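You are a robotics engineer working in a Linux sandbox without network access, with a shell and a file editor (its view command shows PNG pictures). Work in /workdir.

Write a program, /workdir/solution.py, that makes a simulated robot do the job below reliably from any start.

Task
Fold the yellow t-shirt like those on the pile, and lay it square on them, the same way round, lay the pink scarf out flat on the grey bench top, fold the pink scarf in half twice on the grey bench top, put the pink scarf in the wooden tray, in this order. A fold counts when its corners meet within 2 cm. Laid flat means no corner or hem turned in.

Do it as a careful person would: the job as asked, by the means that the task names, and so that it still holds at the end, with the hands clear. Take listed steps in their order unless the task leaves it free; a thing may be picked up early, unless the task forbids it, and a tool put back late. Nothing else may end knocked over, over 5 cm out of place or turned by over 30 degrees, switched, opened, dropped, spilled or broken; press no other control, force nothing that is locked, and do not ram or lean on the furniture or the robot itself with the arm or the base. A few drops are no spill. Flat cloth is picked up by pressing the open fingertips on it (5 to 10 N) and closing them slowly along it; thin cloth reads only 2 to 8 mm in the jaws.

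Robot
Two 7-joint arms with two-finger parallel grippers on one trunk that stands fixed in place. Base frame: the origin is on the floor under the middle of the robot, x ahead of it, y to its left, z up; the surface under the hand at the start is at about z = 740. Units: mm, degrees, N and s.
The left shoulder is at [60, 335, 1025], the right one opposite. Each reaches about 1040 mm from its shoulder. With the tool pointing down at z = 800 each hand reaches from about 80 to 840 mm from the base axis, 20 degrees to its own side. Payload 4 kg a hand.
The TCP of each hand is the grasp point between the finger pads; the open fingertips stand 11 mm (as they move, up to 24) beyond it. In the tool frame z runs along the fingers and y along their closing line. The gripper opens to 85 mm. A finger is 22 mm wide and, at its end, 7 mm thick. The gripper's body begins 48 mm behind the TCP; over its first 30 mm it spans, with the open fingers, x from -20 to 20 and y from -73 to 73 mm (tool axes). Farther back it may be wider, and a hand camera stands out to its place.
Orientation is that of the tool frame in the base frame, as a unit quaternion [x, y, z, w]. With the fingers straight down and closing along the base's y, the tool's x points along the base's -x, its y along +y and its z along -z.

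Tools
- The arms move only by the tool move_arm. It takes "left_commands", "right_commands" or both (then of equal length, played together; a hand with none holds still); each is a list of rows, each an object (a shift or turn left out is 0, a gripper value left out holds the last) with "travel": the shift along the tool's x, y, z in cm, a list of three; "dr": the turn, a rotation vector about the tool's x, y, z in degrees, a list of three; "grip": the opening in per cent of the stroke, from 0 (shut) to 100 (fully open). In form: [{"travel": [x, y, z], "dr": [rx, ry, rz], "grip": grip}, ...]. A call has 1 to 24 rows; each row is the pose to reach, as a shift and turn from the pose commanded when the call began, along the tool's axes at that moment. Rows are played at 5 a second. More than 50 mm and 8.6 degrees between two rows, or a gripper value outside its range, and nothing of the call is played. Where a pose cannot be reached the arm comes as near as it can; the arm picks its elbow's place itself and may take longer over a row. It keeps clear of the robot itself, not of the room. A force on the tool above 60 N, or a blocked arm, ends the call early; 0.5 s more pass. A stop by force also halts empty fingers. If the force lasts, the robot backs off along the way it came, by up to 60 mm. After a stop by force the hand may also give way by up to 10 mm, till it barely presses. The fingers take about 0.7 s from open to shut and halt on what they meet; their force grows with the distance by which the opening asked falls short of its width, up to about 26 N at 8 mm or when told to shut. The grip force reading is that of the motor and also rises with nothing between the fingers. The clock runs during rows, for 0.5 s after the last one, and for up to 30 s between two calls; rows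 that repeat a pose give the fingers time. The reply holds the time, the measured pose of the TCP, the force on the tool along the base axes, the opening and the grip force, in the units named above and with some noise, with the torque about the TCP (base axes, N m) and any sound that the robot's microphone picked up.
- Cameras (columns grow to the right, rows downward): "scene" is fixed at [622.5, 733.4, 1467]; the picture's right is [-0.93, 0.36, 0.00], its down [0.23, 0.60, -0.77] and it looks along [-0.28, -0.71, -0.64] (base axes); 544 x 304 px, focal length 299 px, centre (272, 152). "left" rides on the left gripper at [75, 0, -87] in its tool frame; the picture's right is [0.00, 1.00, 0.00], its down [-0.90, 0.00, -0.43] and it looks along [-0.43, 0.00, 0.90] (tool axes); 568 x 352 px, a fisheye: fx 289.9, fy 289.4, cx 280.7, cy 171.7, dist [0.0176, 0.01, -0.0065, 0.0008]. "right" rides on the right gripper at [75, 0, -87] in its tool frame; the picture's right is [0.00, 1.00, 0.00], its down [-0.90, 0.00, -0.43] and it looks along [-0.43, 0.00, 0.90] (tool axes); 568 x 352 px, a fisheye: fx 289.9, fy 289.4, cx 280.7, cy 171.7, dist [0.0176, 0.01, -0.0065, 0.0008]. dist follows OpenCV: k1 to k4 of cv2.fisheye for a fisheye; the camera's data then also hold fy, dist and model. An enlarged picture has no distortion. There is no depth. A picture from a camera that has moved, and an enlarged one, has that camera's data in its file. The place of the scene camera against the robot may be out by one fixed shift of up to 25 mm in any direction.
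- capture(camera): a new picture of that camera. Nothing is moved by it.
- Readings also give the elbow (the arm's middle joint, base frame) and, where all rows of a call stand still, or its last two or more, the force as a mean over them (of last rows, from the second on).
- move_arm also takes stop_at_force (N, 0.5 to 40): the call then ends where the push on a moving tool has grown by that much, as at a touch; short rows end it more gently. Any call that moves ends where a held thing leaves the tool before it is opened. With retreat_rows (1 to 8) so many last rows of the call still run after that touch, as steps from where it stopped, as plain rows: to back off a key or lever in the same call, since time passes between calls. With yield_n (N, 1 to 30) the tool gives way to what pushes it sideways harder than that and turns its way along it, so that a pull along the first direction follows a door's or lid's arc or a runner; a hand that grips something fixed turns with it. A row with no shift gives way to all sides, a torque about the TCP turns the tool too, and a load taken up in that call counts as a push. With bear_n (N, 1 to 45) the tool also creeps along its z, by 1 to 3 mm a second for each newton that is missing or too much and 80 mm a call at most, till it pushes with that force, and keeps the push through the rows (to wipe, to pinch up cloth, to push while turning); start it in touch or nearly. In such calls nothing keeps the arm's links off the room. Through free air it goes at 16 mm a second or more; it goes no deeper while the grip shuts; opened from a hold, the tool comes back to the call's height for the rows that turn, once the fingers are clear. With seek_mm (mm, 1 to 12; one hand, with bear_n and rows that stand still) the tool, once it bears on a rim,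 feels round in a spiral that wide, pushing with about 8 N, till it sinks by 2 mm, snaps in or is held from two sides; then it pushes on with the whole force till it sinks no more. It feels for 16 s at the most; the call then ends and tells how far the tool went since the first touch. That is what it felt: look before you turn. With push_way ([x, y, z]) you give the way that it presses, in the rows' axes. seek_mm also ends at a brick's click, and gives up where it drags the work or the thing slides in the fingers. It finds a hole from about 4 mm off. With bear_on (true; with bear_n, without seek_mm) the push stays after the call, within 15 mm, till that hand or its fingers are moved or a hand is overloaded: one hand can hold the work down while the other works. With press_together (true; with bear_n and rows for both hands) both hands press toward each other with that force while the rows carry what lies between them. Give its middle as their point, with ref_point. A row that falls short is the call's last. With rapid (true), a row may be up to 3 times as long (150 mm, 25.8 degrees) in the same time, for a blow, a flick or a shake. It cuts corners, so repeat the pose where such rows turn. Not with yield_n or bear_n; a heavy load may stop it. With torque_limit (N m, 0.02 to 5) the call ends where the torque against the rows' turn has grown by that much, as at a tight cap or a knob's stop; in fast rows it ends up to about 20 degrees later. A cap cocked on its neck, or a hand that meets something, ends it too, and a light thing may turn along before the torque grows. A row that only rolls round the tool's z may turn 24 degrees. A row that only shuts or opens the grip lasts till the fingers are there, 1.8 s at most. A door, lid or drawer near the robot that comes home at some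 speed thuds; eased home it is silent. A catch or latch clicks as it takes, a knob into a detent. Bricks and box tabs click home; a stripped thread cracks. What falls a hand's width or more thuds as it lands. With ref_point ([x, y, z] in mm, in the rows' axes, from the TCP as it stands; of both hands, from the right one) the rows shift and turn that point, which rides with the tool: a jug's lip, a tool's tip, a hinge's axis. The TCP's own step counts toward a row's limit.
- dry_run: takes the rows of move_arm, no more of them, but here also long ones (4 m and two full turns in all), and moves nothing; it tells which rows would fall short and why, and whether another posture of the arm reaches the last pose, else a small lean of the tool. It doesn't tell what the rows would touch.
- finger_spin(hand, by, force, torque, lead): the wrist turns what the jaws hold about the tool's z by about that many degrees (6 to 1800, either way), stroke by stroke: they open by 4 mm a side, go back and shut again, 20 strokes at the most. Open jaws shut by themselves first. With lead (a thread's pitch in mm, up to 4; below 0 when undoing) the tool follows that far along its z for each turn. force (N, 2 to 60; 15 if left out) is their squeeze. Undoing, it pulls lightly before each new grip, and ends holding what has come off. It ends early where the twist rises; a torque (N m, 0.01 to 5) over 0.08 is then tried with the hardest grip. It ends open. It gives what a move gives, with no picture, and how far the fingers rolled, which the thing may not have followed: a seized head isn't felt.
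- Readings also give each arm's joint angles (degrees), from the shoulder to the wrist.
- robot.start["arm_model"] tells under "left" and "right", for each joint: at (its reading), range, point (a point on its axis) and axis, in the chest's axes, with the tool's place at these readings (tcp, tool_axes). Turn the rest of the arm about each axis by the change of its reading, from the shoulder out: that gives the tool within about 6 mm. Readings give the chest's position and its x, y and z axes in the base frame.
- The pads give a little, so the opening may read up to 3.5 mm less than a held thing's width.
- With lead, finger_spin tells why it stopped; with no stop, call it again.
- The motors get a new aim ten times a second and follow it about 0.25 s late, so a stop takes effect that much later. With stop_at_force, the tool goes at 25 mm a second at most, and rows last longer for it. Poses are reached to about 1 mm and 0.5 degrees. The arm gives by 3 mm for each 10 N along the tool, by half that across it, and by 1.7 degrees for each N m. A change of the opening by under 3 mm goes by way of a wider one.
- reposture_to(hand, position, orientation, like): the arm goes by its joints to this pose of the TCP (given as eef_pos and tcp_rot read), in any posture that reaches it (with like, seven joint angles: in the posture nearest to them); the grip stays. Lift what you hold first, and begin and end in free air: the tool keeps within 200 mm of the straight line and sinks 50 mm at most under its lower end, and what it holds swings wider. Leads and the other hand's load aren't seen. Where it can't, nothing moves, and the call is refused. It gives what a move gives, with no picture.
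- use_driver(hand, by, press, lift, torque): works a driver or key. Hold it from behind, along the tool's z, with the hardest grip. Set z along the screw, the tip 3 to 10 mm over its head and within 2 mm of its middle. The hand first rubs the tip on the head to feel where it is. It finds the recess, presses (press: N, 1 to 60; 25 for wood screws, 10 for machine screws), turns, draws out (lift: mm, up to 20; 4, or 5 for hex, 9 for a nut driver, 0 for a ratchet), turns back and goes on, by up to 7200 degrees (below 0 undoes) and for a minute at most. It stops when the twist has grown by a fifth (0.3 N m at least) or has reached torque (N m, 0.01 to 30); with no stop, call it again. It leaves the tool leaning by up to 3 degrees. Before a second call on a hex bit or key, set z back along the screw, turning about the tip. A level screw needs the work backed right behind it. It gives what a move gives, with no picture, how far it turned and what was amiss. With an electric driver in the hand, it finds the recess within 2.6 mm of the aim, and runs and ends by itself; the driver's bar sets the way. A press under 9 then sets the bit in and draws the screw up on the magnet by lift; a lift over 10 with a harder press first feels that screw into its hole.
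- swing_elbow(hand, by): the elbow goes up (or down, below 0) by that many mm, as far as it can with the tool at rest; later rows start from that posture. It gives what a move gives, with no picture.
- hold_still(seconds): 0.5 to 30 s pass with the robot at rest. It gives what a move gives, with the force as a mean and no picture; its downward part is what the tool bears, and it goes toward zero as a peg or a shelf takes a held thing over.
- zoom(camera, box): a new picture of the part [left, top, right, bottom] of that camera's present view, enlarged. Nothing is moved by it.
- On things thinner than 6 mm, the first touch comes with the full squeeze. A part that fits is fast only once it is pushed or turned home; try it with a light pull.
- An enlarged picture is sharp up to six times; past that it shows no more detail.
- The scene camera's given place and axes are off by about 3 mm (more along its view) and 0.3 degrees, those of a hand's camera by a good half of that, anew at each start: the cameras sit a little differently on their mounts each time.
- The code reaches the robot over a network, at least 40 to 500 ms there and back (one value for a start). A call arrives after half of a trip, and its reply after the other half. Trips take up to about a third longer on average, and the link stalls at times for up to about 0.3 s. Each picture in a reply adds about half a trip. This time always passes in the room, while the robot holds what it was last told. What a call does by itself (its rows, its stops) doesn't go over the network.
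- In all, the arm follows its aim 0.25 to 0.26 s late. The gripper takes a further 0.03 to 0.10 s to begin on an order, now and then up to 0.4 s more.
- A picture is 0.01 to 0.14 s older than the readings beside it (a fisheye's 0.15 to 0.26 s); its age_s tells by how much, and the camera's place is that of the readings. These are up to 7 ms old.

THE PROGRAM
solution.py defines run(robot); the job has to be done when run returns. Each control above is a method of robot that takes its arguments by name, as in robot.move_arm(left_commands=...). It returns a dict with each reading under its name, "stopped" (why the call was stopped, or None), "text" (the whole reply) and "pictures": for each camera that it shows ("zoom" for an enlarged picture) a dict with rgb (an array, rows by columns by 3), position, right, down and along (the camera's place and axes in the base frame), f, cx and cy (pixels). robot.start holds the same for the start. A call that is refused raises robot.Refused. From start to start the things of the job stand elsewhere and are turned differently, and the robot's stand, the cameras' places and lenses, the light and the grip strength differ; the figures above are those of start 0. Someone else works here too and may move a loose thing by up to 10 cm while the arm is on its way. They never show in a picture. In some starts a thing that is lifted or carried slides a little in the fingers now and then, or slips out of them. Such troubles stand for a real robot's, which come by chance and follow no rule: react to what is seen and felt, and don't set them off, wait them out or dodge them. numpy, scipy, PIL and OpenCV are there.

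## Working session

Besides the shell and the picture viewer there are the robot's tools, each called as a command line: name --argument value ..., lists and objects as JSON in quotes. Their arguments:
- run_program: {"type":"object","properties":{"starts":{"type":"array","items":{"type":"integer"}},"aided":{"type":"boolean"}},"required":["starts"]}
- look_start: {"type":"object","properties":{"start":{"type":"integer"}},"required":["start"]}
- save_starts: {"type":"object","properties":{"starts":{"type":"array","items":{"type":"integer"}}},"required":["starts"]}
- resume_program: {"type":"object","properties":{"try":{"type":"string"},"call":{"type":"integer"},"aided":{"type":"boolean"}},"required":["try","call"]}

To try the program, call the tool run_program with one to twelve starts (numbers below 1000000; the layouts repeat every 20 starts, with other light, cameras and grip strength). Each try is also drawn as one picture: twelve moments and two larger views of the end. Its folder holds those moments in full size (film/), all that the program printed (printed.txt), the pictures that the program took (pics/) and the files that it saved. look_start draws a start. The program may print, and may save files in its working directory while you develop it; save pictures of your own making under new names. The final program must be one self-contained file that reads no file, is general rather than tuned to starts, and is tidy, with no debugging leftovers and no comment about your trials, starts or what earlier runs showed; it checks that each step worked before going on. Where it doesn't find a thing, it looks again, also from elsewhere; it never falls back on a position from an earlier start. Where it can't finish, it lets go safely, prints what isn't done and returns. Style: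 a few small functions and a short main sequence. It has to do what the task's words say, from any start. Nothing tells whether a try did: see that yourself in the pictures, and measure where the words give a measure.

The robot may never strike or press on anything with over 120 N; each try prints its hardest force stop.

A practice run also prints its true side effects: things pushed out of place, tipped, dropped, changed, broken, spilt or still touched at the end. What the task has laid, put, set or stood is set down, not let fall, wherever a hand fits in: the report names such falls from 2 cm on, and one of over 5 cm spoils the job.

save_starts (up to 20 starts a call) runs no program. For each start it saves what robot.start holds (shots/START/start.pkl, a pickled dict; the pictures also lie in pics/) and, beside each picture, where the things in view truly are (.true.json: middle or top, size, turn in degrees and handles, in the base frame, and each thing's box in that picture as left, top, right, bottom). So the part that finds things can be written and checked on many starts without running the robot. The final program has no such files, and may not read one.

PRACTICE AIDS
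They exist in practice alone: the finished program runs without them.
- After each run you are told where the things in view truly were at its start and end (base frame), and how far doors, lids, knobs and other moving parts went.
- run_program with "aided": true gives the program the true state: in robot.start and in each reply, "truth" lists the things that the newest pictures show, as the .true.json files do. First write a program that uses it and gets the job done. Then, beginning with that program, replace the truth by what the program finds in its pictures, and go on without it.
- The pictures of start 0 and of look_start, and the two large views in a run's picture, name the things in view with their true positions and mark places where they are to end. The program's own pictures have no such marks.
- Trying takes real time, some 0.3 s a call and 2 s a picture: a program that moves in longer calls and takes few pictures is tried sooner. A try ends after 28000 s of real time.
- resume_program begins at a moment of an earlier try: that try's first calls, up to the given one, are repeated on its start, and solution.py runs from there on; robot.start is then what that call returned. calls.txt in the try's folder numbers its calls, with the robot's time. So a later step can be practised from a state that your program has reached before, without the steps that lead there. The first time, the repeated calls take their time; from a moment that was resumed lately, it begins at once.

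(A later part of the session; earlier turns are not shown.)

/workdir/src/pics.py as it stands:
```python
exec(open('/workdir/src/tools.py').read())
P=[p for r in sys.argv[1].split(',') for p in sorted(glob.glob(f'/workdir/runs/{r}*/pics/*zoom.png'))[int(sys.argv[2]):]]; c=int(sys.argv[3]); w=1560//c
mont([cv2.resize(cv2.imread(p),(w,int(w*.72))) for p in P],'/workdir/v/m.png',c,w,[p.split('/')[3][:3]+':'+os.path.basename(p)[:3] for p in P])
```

resume_program --try "018_start3" --call 55 --aided true

```text
start 3: the program ran to its end; ended at 128 s after 28 calls; force stops 0; side effects: none; picture: runs/020_start3/film.png
truly, at the start (base frame, mm): yellow t-shirt middle [622.0, -576.0, 774.0], its own corners (two of the hem, then the upper outer ends) [[559.0, -574.0, 742.0], [615.0, -574.0, 741.0], [656.0, -672.0, 741.0], [568.0, -494.0, 741.0]], the middle of its top edge [706.0, -592.0, 745.0], 20% lying open; pink scarf middle [643.0, 284.0, 757.0], its own corners [[676.0, 250.0, 741.0], [706.0, 364.0, 741.0], [545.0, 371.0, 741.0], [535.0, 169.0, 741.0]], 37% lying open; grey bench top top [598.0, -160.0, 740.0], turned 90.0 degrees; wooden tray top [363.0, 240.0, 746.0], turned -90.0 degrees; wooden tray middle [363.0, 240.0, 754.0], turned -90.0 degrees
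truly, at the end (base frame, mm): yellow t-shirt middle [622.0, -576.0, 774.0], its own corners (two of the hem, then the upper outer ends) [[559.0, -574.0, 742.0], [615.0, -574.0, 741.0], [656.0, -672.0, 741.0], [568.0, -494.0, 741.0]], the middle of its top edge [706.0, -592.0, 745.0], 20% lying open; pink scarf middle [521.0, -164.0, 743.0], its own corners [[604.0, -90.0, 742.0], [597.0, -82.0, 742.0], [603.0, -83.0, 747.0], [589.0, -80.0, 741.0]], 27% lying open; grey bench top top [598.0, -160.0, 740.0], turned 90.0 degrees; wooden tray top [363.0, 240.0, 746.0], turned -90.0 degrees; wooden tray middle [363.0, 240.0, 754.0], turned -90.0 degrees
```

```bash
cd /workdir; grep -v -e pic -e truth runs/020*/log.txt | cut -c1-160; python3 src/pics.py 020 2 4
```

```text
start [[-170, 77], [166, 79], [169, 80], [-164, 81]] z [1 1 2 1] max 338
press     31/107.3 | r [503, -224, 728, -125, 0, 0] e3 F[0, 0, 8] w86.0 el41 q-123
shut      53/109.3 | l [611, -57, 755, 56, -17, -25] e7 F[1, 1, 0] w70.1 el24 q-63 | r [503, -224, 742, -125, 0, 0] e3 F[0, 1, 7] w10.5 el38 q-125
pinched [[-158, 46], [158, 45], [161, 45], [-153, 51]] z [1 1 2 1] max 318
up25 [[-156, 47], [152, 45], [155, 45], [-151, 52]] z [1 1 2 1] max 310
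down [[-158, 46], [155, 47], [157, 48], [-154, 52]] z [1 1 2 1] max 315
over      116/114.6 | l [576, -118, 737, 56, 0, 0] e2 F[0, 0, 0] w70.1 el56 q-84 | r [503, -224, 743, -125, 0, 0] e3 F[0, 0, -1] w4.1 el40 q-125
over [[-158, 46], [155, 47], [158, 47], [-154, 52]] z [1 1 2 1] max 316
shut      145/116.8 | l [575, -115, 746, 56, 0, 0] e4 F[0, 1, 2] w5.5 el58 q-84 | r [503, -224, 743, -125, 0, 0] e3 F[0, 0, 0] w4.1 el40 q-125
shut [[-135, 76], [131, 78], [132, 80], [-129, 80]] z [1 1 3 1] max 267
hang      191/119.7 | l [678, -90, 914, 90, 10, -7] e4 F[0, 0, -2] w3.4 el48 q-114 | r [681, -223, 913, -90, 0, 0] e3 F[0, 2, 0] w4.1 el18 q-96
hung [[147, 90], [159, 92], [164, 94], [136, 96]] z [37 40 43 47] max 28
laid      241/122.7 | l [469, -90, 753, 90, 30, 0] e4 F[0, -1, 1] w3.4 el158 q-126 | r [470, -226, 751, -90, 30, 0] e1 F[0, -1, 1] w4.1 el24 q-100
fold [[68, 87], [61, 95], [67, 94], [53, 97]] z [2 2 7 1] max 18
```

View /workdir/v/m.png

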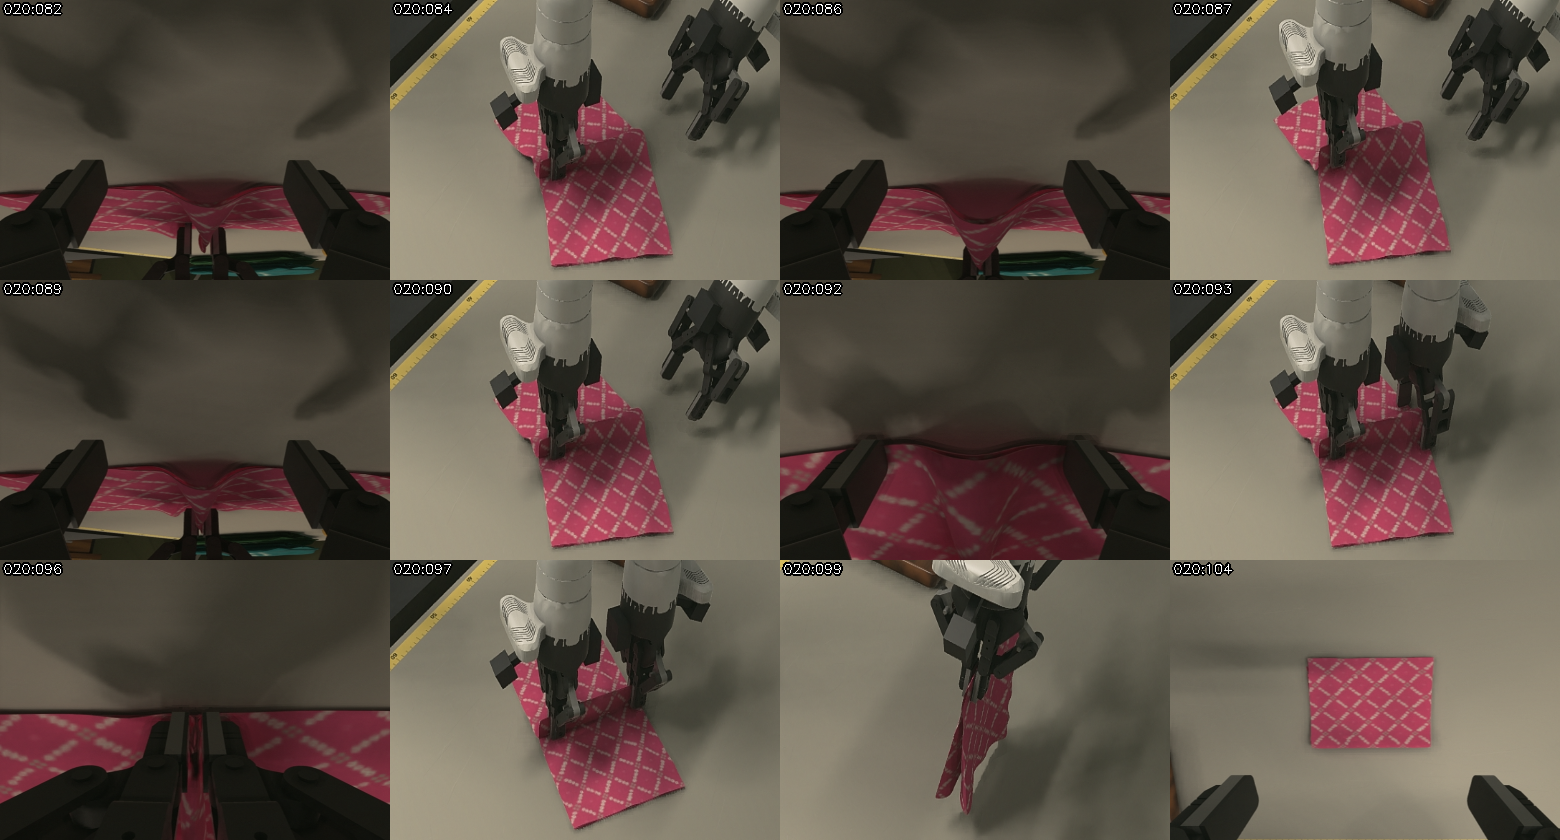

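```bash
cd /workdir && ls . src && cat b.sh g.sh && cat src/m.py
```

```text
.:
b.sh
g.sh
pics
runs
shots
solution.py
src
start0
v

src:
base.py
cam.py
close.py
dev.py
e1.py
e10.py
e11.py
e12.py
e13.py
e14.py
e15.py
e16.py
e2.py
e3.py
e4.py
e5.py
e6.py
e7.py
e8.py
e9.py
fake.py
h.py
kin.py
m.py
mont.py
pics.py
sides.py
stack.py
tools.py
v.py
view.py
#!/bin/bash
cd /workdir; cat src/m.py src/v.py src/dev.py src/h.py "${@/#/src/}" > solution.py; python3 -c "import ast;ast.parse(open('solution.py').read())"
#!/bin/bash
# g.sh RUN regex [width]
for d in $(ls -d /workdir/runs/$1_start* | sort -V); do echo -n "${d##*start}: "; grep -h -E "$2" $d/log.txt | cut -c1-${3:-130} | tr '\n' ';'; echo; done
import itertools
from collections import namedtuple

import cv2
import numpy as np
from scipy.ndimage import maximum_filter1d
from scipy.spatial import cKDTree
from scipy.spatial.transform import Rotation as Rot

HANDS = ("left", "right")
SIDE = {"left": 1, "right": -1}
SHOULDER = {"left": np.array([60.0, 335.0, 1025.0]), "right": np.array([60.0, -335.0, 1025.0])}
UPPER_ARM, FOREARM, HAND, FINGERTIP = 421.0, 314.0, 334.0, 24.0
BENCH = 740.0
DOWN = Rot.from_quat([1, 0, 0, 0])
norm = np.linalg.norm


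# ---------------------------------------------------------------- geometry

def vec(*parts):
    return np.hstack(parts).astype(float)


def unit(v):
    return np.asarray(v, float) / (norm(v) + 1e-9)


def left_of(v):
    return vec(-v[1], v[0])


def bearing(v):
    return np.degrees(np.arctan2(v[1], v[0]))


def heading(degrees):
    return vec(np.cos(np.radians(degrees)), np.sin(np.radians(degrees)))


def wrap(angle, period=360):
    return (angle + period / 2) % period - period / 2


# ---------------------------------------------------------------- moving

def attitude(pose):
    """A pose is x, y, z of the shut fingertips, yaw, the fingers' lean toward x and y, and the opening."""
    return Rot.from_rotvec([pose[5], -pose[4], 0], degrees=True) * Rot.from_euler("z", pose[3], degrees=True) * DOWN


def tcp(pose):
    return pose[:3] - attitude(pose).apply([0, 0, FINGERTIP])


def lowest_at(pose, z):
    """The pose, raised or lowered so that the lowest corner of the fingers is at height z."""
    wide, short = pose[6] / 2 + 7, 13 * (max(pose[6] - 14, 0) / 71) ** 2.15
    corners = attitude(pose).apply([[x, y, -short] for x in (-11, 11) for y in (-wide, wide)])
    return vec(pose[:2], z - corners[:, 2].min(), pose[3:])


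def within_reach(hand, pose):
    """The pose, with the fingers leaning as far as the arm needs to get there."""
    pose = pose.copy()
    out = unit((pose[:3] - SHOULDER[hand])[:2])
    for _ in range(85):
        along = attitude(pose).apply([0, 0, 1])
        wrist = pose[:3] - HAND * along - SHOULDER[hand]
        d = norm(wrist)
        if d < 262:
            pose[4:6] -= out
            continue
        if d < UPPER_ARM + FOREARM - 18:
            slope = np.arcsin(wrist[2] / d) - np.arccos(np.clip((d * d + FOREARM**2 - UPPER_ARM**2) / (2 * d * FOREARM), -1, 1))
            if along @ vec(np.cos(slope) * unit(wrist[:2]), np.sin(slope)) > np.cos(np.radians(108)):
                break
        pose[4:6] += out
    return pose


class Arms:
    """Moves the hands through poses given in the base frame."""

    def __init__(self, robot):
        self.robot, self.last = robot, dict(robot.start)
        self.pose = {h: self.measured(h, -100 * SIDE[h] * np.sign(self.last[h + "_joint angles"][6])) for h in HANDS}

    def measured(self, hand, yaw_near):
        turn = Rot.from_quat(self.last[hand + "_tcp_rot"])
        along = turn.apply([0, 0, 1])
        lean = unit(along[:2]) * np.degrees(np.arccos(np.clip(-along[2], -1, 1)))
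        yaw = bearing((Rot.from_rotvec([-lean[1], lean[0], 0], degrees=True) * turn).apply([1, 0, 0]))
        return vec(self.last[hand + "_eef_pos"] + FINGERTIP * along, yaw_near + wrap(yaw - yaw_near), lean, self.last[hand + "_width"])

    def at(self, hand, xy=None, z=None, yaw=None, lean=None, gap=None):
        pose = self.pose[hand].copy()
        for part, value in ((slice(0, 2), xy), (2, z), (3, yaw), (slice(4, 6), lean), (6, gap)):
            if value is not None:
                pose[part] = value
        return pose

    def rows(self, hand, poses):
        start, back = tcp(self.pose[hand]), attitude(self.pose[hand]).inv()
        return [{"travel": (back.apply(tcp(p) - start) / 10).tolist(), "dr": (back * attitude(p)).as_rotvec(degrees=True).tolist(),
                 "grip": float(np.clip(p[6] / 0.85, 0, 100))} for p in poses]

    def plan(self, goals, step, turn):
        path = {h: [self.pose[h]] for goal in goals for h in goal}
        for goal in goals:
            ends = {h: within_reach(h, goal[h]) if h in goal else path[h][-1] for h in path}
            fewest = max(int(max(norm((ends[h] - path[h][-1])[:3]) / step, norm((ends[h] - path[h][-1])[3:6]) / turn)) for h in path) + 1
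            for n in range(fewest, fewest + 40):
                legs = {h: [within_reach(h, vec(p[:6], ends[h][6])) for p in np.linspace(path[h][-1], ends[h], n + 1)[1:]] for h in path}
                if all(np.degrees((attitude(a).inv() * attitude(b)).magnitude()) <= turn for h in path for a, b in zip(path[h][-1:] + legs[h], legs[h])):
                    break
            else:
                legs = {h: list(np.linspace(path[h][-1], ends[h], 2 * fewest + 1)[1:]) for h in path}
            for h in path:
                path[h] += legs[h]
        return path

    def elbow_inward(self, hand):
        wrist = self.pose[hand][:3] - attitude(self.pose[hand]).apply([0, 0, HAND]) - SHOULDER[hand]
        return -SIDE[hand] * (self.last[hand + "_elbow"] - SHOULDER[hand])[:2] @ left_of(unit(wrist[:2]))

    def raise_elbows(self):
        for hand in HANDS:
            if self.elbow_inward(hand) > 80:
                self.last.update(self.robot.swing_elbow(hand=hand, by=float(self.elbow_inward(hand) ** 2 / 520)))

    def move(self, *goals, step=45.0, **options):
        """Goes through the goals, each a pose by hand. Tells whether it got to the end."""
        rapid = step > 46
        path = self.plan(goals, step, 25 if rapid else 8.4)
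        for first in range(1, max(map(len, path.values())), 24):
            part = {h: poses[first:first + 24] for h, poses in path.items()}
            commands = {h + "_commands": self.rows(h, poses) for h, poses in part.items()}
            self.last.update(self.robot.move_arm(**commands, **options, **({"rapid": True} if rapid else {})))
            now = {h: self.measured(h, poses[len(poses) // 2][3]) for h, poses in part.items()}
            short = self.last["stopped"] or any(norm((now[h] - part[h][-1])[:3]) > 25 for h in part)
            for h, poses in part.items():
                self.pose[h] = vec(now[h][:6], poses[-1][6]) if short else poses[-1]
            if short:
                return False
        return True
```

```bash
cd /workdir && cat src/v.py src/h.py src/dev.py
```

```text
# ---------------------------------------------------------------- seeing

HUES = {"yellow": (41, 10, 0.53), "pink": (335, 22, 0.22), "teal": (183, 22, 0.4), "brown": (16, 14, 0.25)}
BENCH_X = (195, 985)
Corner = namedtuple("Corner", "xy out bend")


def project(camera, points):
    d = np.asarray(points, float) - camera["position"]
    x, y, z = d @ camera["right"], d @ camera["down"], d @ camera["along"]
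    if camera.get("model") == "fisheye":
        r = np.hypot(x, y) + 1e-9
        angle = np.arctan2(r, z)
        scale = angle * np.polyval([*camera["dist"][::-1], 1], angle**2) / r
    else:
        scale = 1 / np.maximum(z, 1e-3)
    return np.stack([camera["cx"] + camera["f"] * x * scale, camera["cy"] + camera.get("fy", camera["f"]) * y * scale], -1)


def disc(radius):
    return cv2.getStructuringElement(cv2.MORPH_ELLIPSE, (2 * radius + 1,) * 2)


class TopView:
    """A picture redrawn from above on a level plane, 1 mm to the pixel; columns run along x and rows along y."""

    def __init__(self, camera, y, z=BENCH + 3, span=420):
        self.origin = vec(BENCH_X[0], round(y) - span)
        ys, xs = np.mgrid[:2 * span, :BENCH_X[1] - BENCH_X[0]]
        where = project(camera, np.dstack([xs + self.origin[0], ys + self.origin[1], np.full(xs.shape, z)])).astype(np.float32)
        rgb = cv2.remap(np.asarray(camera["rgb"], np.float32), where, None, cv2.INTER_LINEAR)
        self.seen = rgb.max(2) > 0
        pale = rgb[(rgb.min(2) > 0.62 * rgb.max(2)) & (rgb.min(2) > 55)]
        self.rgb = rgb / (np.median(pale, 0) if len(pale) else np.float32(128))
        self.hue, self.saturation, self.value = cv2.split(cv2.cvtColor(cv2.GaussianBlur(self.rgb, (0, 0), 1), cv2.COLOR_RGB2HSV))

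    def coloured(self, colour):
        hue, spread, saturation = HUES[colour]
        return ((abs(wrap(self.hue - hue)) < spread) & (self.saturation > saturation) & (self.value > 0.2)).astype(np.uint8)

    def outline(self, colour):
        """The outline of the largest patch of that colour, in the base frame; None if there is none."""
        mask = cv2.morphologyEx(cv2.morphologyEx(self.coloured(colour), cv2.MORPH_CLOSE, disc(3)), cv2.MORPH_OPEN, disc(2))
        patch = max(cv2.findContours(mask, cv2.RETR_EXTERNAL, cv2.CHAIN_APPROX_NONE)[0], key=cv2.contourArea, default=None)
        return None if patch is None or cv2.contourArea(patch) < 5000 else evenly(cv2.approxPolyDP(patch, 1, True)[:, 0] + self.origin)


def rectangle(outline, near=0.0):
    """Middle, bearing (the side nearest to the given one) and size of the tightest rectangle round an outline."""
    middle, _, angle = cv2.minAreaRect(np.float32(outline))
    angle = near + wrap(angle - near, 90)
    return vec(middle), angle, vec(np.ptp(outline @ heading(angle)), np.ptp(outline @ heading(angle + 90)))


def evenly(polygon):
    """Points every 3 mm along a polygon, anticlockwise."""
    ring = np.vstack([polygon, polygon[:1]])[::1 if cv2.contourArea(np.float32(polygon), True) > 0 else -1]
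    run = vec(0, np.cumsum(norm(np.diff(ring, axis=0), axis=1)))
    return np.stack([np.interp(np.arange(0, run[-1], 3), run, axis) for axis in ring.T], 1)


def chords(outline, back, ahead):
    d = np.roll(outline, -ahead, 0) - np.roll(outline, back, 0)
    return d / (norm(d, axis=1, keepdims=True) + 1e-9)


def corners(outline, least=40, legs=10):
    """Place, outward bearing and bend of each outer corner of an outline, the sharpest first."""
    before, after = bearing(chords(outline, legs, 0).T), bearing(chords(outline, 0, legs).T)
    bend = wrap(after - before)
    peaks = np.flatnonzero((bend == maximum_filter1d(bend, 2 * legs + 1, mode="wrap")) & (bend > least))
    found = []
    for i in peaks[np.argsort(-bend[peaks])]:
        out, near = before[i] + bend[i] / 2 - 90, np.roll(outline, legs // 2 - i, 0)[:legs + 1]
        found.append(Corner(near[np.argmax(near @ heading(out))], wrap(out), bend[i]))
    return found


def placed(points, origin, angle):
    return np.asarray(points, float) @ np.array([heading(angle), heading(angle + 90)]) + origin


def fit(polygon, outline):
    """Lays a polygon along as much of an outline as it can: the share of it that matches, its origin and its bearing."""
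    shape, tangents = evenly(polygon), chords(outline, 2, 2)
    tree = cKDTree(np.hstack([outline, 14 * tangents]))
    best = (0, outline.mean(0), 0)
    for seen, own in itertools.product(corners(outline)[:9], corners(shape, 70)):
        angle = seen.out - own.out
        origin = seen.xy - placed(own.xy, 0, angle)
        for slack in (45, 35, 25, 18, 14, 12, 12):
            points = placed(shape[::3], origin, angle)
            distance, i = tree.query(np.hstack([points, 14 * chords(points, 1, 1)]))
            weight, (tx, ty) = np.exp(-(distance / slack) ** 2), tangents[i].T
            rows = np.stack([-ty, tx, ((points - origin) * tangents[i]).sum(1) / 200], 1)
            misses = ((outline[i] - points) * rows[:, :2]).sum(1)
            change = np.linalg.solve(rows.T * weight @ rows + 0.3 * np.eye(3), rows.T * weight @ misses)
            origin, angle = origin + change[:2], angle + np.degrees(change[2] / 200)
        best = max(best, (weight.mean(), origin, wrap(angle)), key=lambda found: found[0])
    return best


HALF_SHIRT = np.array([[0, 158], [255, 158], [252, 197], [328, 245], [396, 135], [438, 52], [420, 20]], float)
SHIRT = np.vstack([HALF_SHIRT, HALF_SHIRT[::-1] * [1, -1]])
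SCARF = 166 * np.array([[-1, 1], [-1, -1], [1, -1], [1, 1]])


# ---------------------------------------------------------------- handling cloth

FAST = 110.0
BITE = 45.0
SLOW = False


def other(hand):
    return HANDS[hand == "left"]


def look(arms, xy, height=540, hand=None, z=BENCH + 3, alone=False):
    """Looks down on a place with one hand's camera; the other hand moves out of the picture."""
    hand = hand or HANDS[int(xy[1] < 0)]
    goal = {hand: arms.at(hand, (max(xy[0] - 60, 400), xy[1]), BENCH + height, 0, (15, 0), 85)}
    if not alone:
        idle = other(hand)
        goal[idle] = arms.at(idle, (450, SIDE[idle] * np.clip(SIDE[idle] * xy[1] + 420, 120, 480)), 1040, 0, 0, 85)
    arms.move({h: arms.at(h, z=max(arms.pose[h][2], BENCH + 130)) for h in goal}, goal, goal, step=FAST)
    return TopView(arms.robot.zoom(camera=hand, box=[130, 0, 430, 260])["pictures"]["zoom"], xy[1], z)


def jaws(arms, hand, xy, closing, yaw_near=None, lean=0, gap=BITE):
    """The pose with the open fingers over a place, closing along the given bearing."""
    yaw_near = SIDE[hand] * 15 if yaw_near is None else yaw_near
    pose = arms.at(hand, xy, BENCH, yaw_near + wrap(closing - 90 - yaw_near, 180), lean, gap)
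    level = heading(pose[3]) * np.sign(heading(pose[3]) @ (xy - SHOULDER[hand][:2]))
    for _ in range(35):
        if norm(within_reach(hand, pose) - pose) > 0:
            pose[4:6] += level
    return within_reach(hand, pose)


def jaws_at_corner(arms, hand, corner, depth=20):
    return jaws(arms, hand, corner.xy - depth * heading(corner.out), corner.out)


def press(arms, poses, floor, force):
    """Lowers the fingertips till they bear on what lies there with about that force."""
    arms.move(*({h: lowest_at(p, floor + z) for h, p in poses.items()} for z in (20, 10, 5, 2, 2 - force / 2)))
    for _ in range(4):
        lacking = {h: force - arms.last[h + "_force"][2] for h in poses}
        if max(map(abs, lacking.values())) < 3:
            break
        arms.move({h: arms.at(h, z=arms.pose[h][2] - lacking[h] / 2.2) for h in poses})
    log(arms, 'press', poses)


def holds(arms, hand):
    return arms.pose[hand][6] == 0 and arms.last[hand + "_width"] > 0.8


def shut(arms, hands):
    """Shuts the jaws; two hands come together by the length of cloth that they gather from between them."""
    between = vec(heading(facing(arms) + 90), 0)
    gather = {h: SIDE[h] * between[:2] * abs(attitude(arms.pose[h]).apply([0, 0.4 * arms.pose[h][6], 0]) @ between) for h in hands}
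    if SLOW: return arms.move({h: arms.at(h, gap=0) for h in hands})
    arms.move(*({h: arms.at(h, arms.pose[h][:2] - (len(hands) - 1) * min(part, 1) * gather[h], arms.pose[h][2] + part + min(part, 1) * 13 * (arms.pose[h][6] / 85) ** 3, gap=0) for h in hands} for part in (0.3, 0.6, 0.9, 1.2, 1.5, 1.8, 2.1)))


def slide(arms, hand, pose, to, turn=0):
    """Presses the fingertips on the cloth and draws it along the bench."""
    arms.move({hand: lowest_at(pose, BENCH + 110)}, step=FAST)
    press(arms, {hand: pose}, BENCH, 5)
    arms.move({hand: lowest_at(within_reach(hand, arms.at(hand, to, yaw=pose[3] + turn, lean=0)), BENCH - 1)}, step=25)
    log(arms, 'slid', [hand])
    arms.move({hand: arms.at(hand, z=BENCH + 90)})


def jaws_at_hem(arms, hand, outline, corner, way, along=38, face=0, inside=18):
    """The pose for pinching the hem a little way from a corner, anticlockwise (way 1) or clockwise (-1)."""
    i = (np.argmin(norm(outline - corner, axis=1)) + way * along // 3) % len(outline)
    hem = chords(outline, 8, 8)[i]
    return jaws(arms, hand, outline[i] + inside * left_of(hem), bearing(hem), face)


def pinch(arms, poses, inside, floor=BENCH, above=110):
    """Pinches the cloth up; a hand that comes up empty tries again nearer to a point inside. Tells whether all hold."""
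    empty = dict(poses)
    arms.move({h: lowest_at(p, floor + above) for h, p in poses.items()}, step=FAST)
    arms.raise_elbows()
    for _ in range(3):
        arms.move({h: lowest_at(empty[h], floor + 45) if h in empty else arms.at(h, z=floor + 12) for h in poses})
        press(arms, empty, floor, 7)
        shut(arms, empty)
        log(arms, 'shut', empty)
        up = {h: arms.at(h, z=floor + 60) for h in poses}
        arms.move(up, step=25) or arms.move(up, step=25)
        log(arms, 'lift', poses)
        empty = {h: vec(p[:2] + 7 * unit(inside - p[:2]), p[2:]) for h, p in {**poses, **empty}.items() if not holds(arms, h)}
        if not empty:
            return True
        print('RETRY', list(empty))
    return False


def release(arms, hands=HANDS, gap=55):
    arms.move({h: arms.at(h, gap=gap) for h in hands}, {h: arms.at(h, z=arms.pose[h][2] + 60, gap=gap) for h in hands})
    log(arms, 'released', hands)


def unpinch(arms, inside):
    """Lets go by spreading the fingertips on the cloth, which draws the pinched ridges flat."""
    press(arms, dict(arms.pose), BENCH, 4)
    closing = {h: heading(arms.pose[h][3] + 90) for h in HANDS}
    out = {h: closing[h] * np.sign(closing[h] @ (arms.pose[h][:2] - inside)) for h in HANDS}
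    arms.move(*({h: arms.at(h, arms.pose[h][:2] + out[h] * gap / 2, arms.pose[h][2] - 2.5 * (gap / 48) ** 3, gap=gap) for h in HANDS} for gap in (8, 16, 24, 32, 40, 48)))
    log(arms, 'spread')
    release(arms, gap=48)


def natural(xy):
    """The bearing that two hands side by side face most easily at a place."""
    return np.mean([bearing(xy - SHOULDER[h][:2]) for h in HANDS])


def span(arms):
    return norm((arms.pose["left"] - arms.pose["right"])[:2])


def facing(arms):
    return wrap(bearing(arms.pose["left"] - arms.pose["right"]) - 90)


def middle(arms):
    return (arms.pose["left"] + arms.pose["right"])[:2] / 2


def abreast(arms, origin, face, ahead, height, width=None, lean=0, gap=None):
    """Both hands side by side, facing along a bearing, so far ahead of a point and so high above the bench."""
    half, turn = (width or span(arms)) / 2 * heading(face + 90), wrap(face - facing(arms))
    return {h: arms.at(h, origin + ahead * heading(face) + SIDE[h] * half, BENCH + height, arms.pose[h][3] + turn, lean, gap) for h in HANDS}


def stretch(arms, most):
    """Draws the hands apart till the cloth between them is taut, and gives a width that is just short of that."""
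    arms.move(abreast(arms, middle(arms), facing(arms), 0, arms.pose["left"][2] - BENCH, most), step=8, stop_at_force=1.5)
    log(arms, 'taut %d' % span(arms))
    return span(arms)


def survey(robot, colour):
    seen = [o for c in ('left','right') if (o := TopView(robot.start['pictures'][c], 0, 765, 900).outline(colour)) is not None]
    return max(seen, key=lambda o: cv2.contourArea(np.float32(o)))


import pickle, os, json, glob, builtins, time
T0 = time.time()
START = int(os.getcwd().split('start')[1].split('_')[0]) if 'start' in os.getcwd() else 0
def print(*a, **k):
    with open('log.txt','a') as f: builtins.print(*a, file=f)
def log(A, n, hands=HANDS, joints=False):
    L = A.last
    M = {h: A.measured(h, A.pose[h][3]) for h in hands}
    print('%-9s %.0f/%.1f'%(n, time.time()-T0, L['clock']), *[f"| {h[0]} {np.round(M[h][:6]).astype(int).tolist()} e{norm((M[h]-A.pose[h])[:3]):.0f} " + (f"q{np.round(L[h+'_joint angles']).astype(int).tolist()} ez{L[h+'_elbow'][2]:.0f}" if joints else f"F{np.round(L[h+'_force']).astype(int).tolist()} w{L[h+'_width']} el{A.elbow_inward(h):.0f} q{L[h+'_joint angles'][6]:.0f}") for h in hands])
TRUTH = {}
class Spy:
    def __init__(s, r): s.r = r; s.start = r.start; s.Refused = r.Refused; s.n = 0
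    def __getattr__(s, name):
        def call(**k):
            r = getattr(s.r, name)(**k); s.n += 1
            if name in ('move_arm','swing_elbow'):
                extra=[l[:170] for l in r['text'].split('\n') if not l.startswith(('left_','right_','clock','chest','stops so')) and 'joints allow' not in l and 'as much as was asked' not in l and l.strip()]
                if extra: print('   !', s.n, *extra)
            elif name in ('zoom','capture'):
                print('   pic', s.n, name, k.get('camera'))
                for t in r.get('truth',[]):
                    d = {k: t.get(k) for k in ('own_corners','neck','lies_open','top_z') if k in t}
                    if d and TRUTH.get(t['name']) != d: print('   truth', t['name'][:4], str(d).replace('.0,',',').replace('.0]',']').replace("'",''))
                    TRUTH[t['name']] = d
            return r
        return call

def side(A, p, half=45):
    if 'scene' not in A.robot.start.setdefault('pictures',{}): A.robot.start['pictures']['scene'] = A.robot.capture(camera='scene')['pictures']['scene']
    u,v = project(A.robot.start['pictures']['scene'], p); u=np.clip(u,half*1.6,543-half*1.6); v=np.clip(v,half,303-half)
    A.robot.zoom(camera='scene', box=[int(u-half*1.6),int(v-half),int(u+half*1.6),int(v+half)])
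def own(): return np.array(TRUTH['pink scarf']['own_corners'], float)
```

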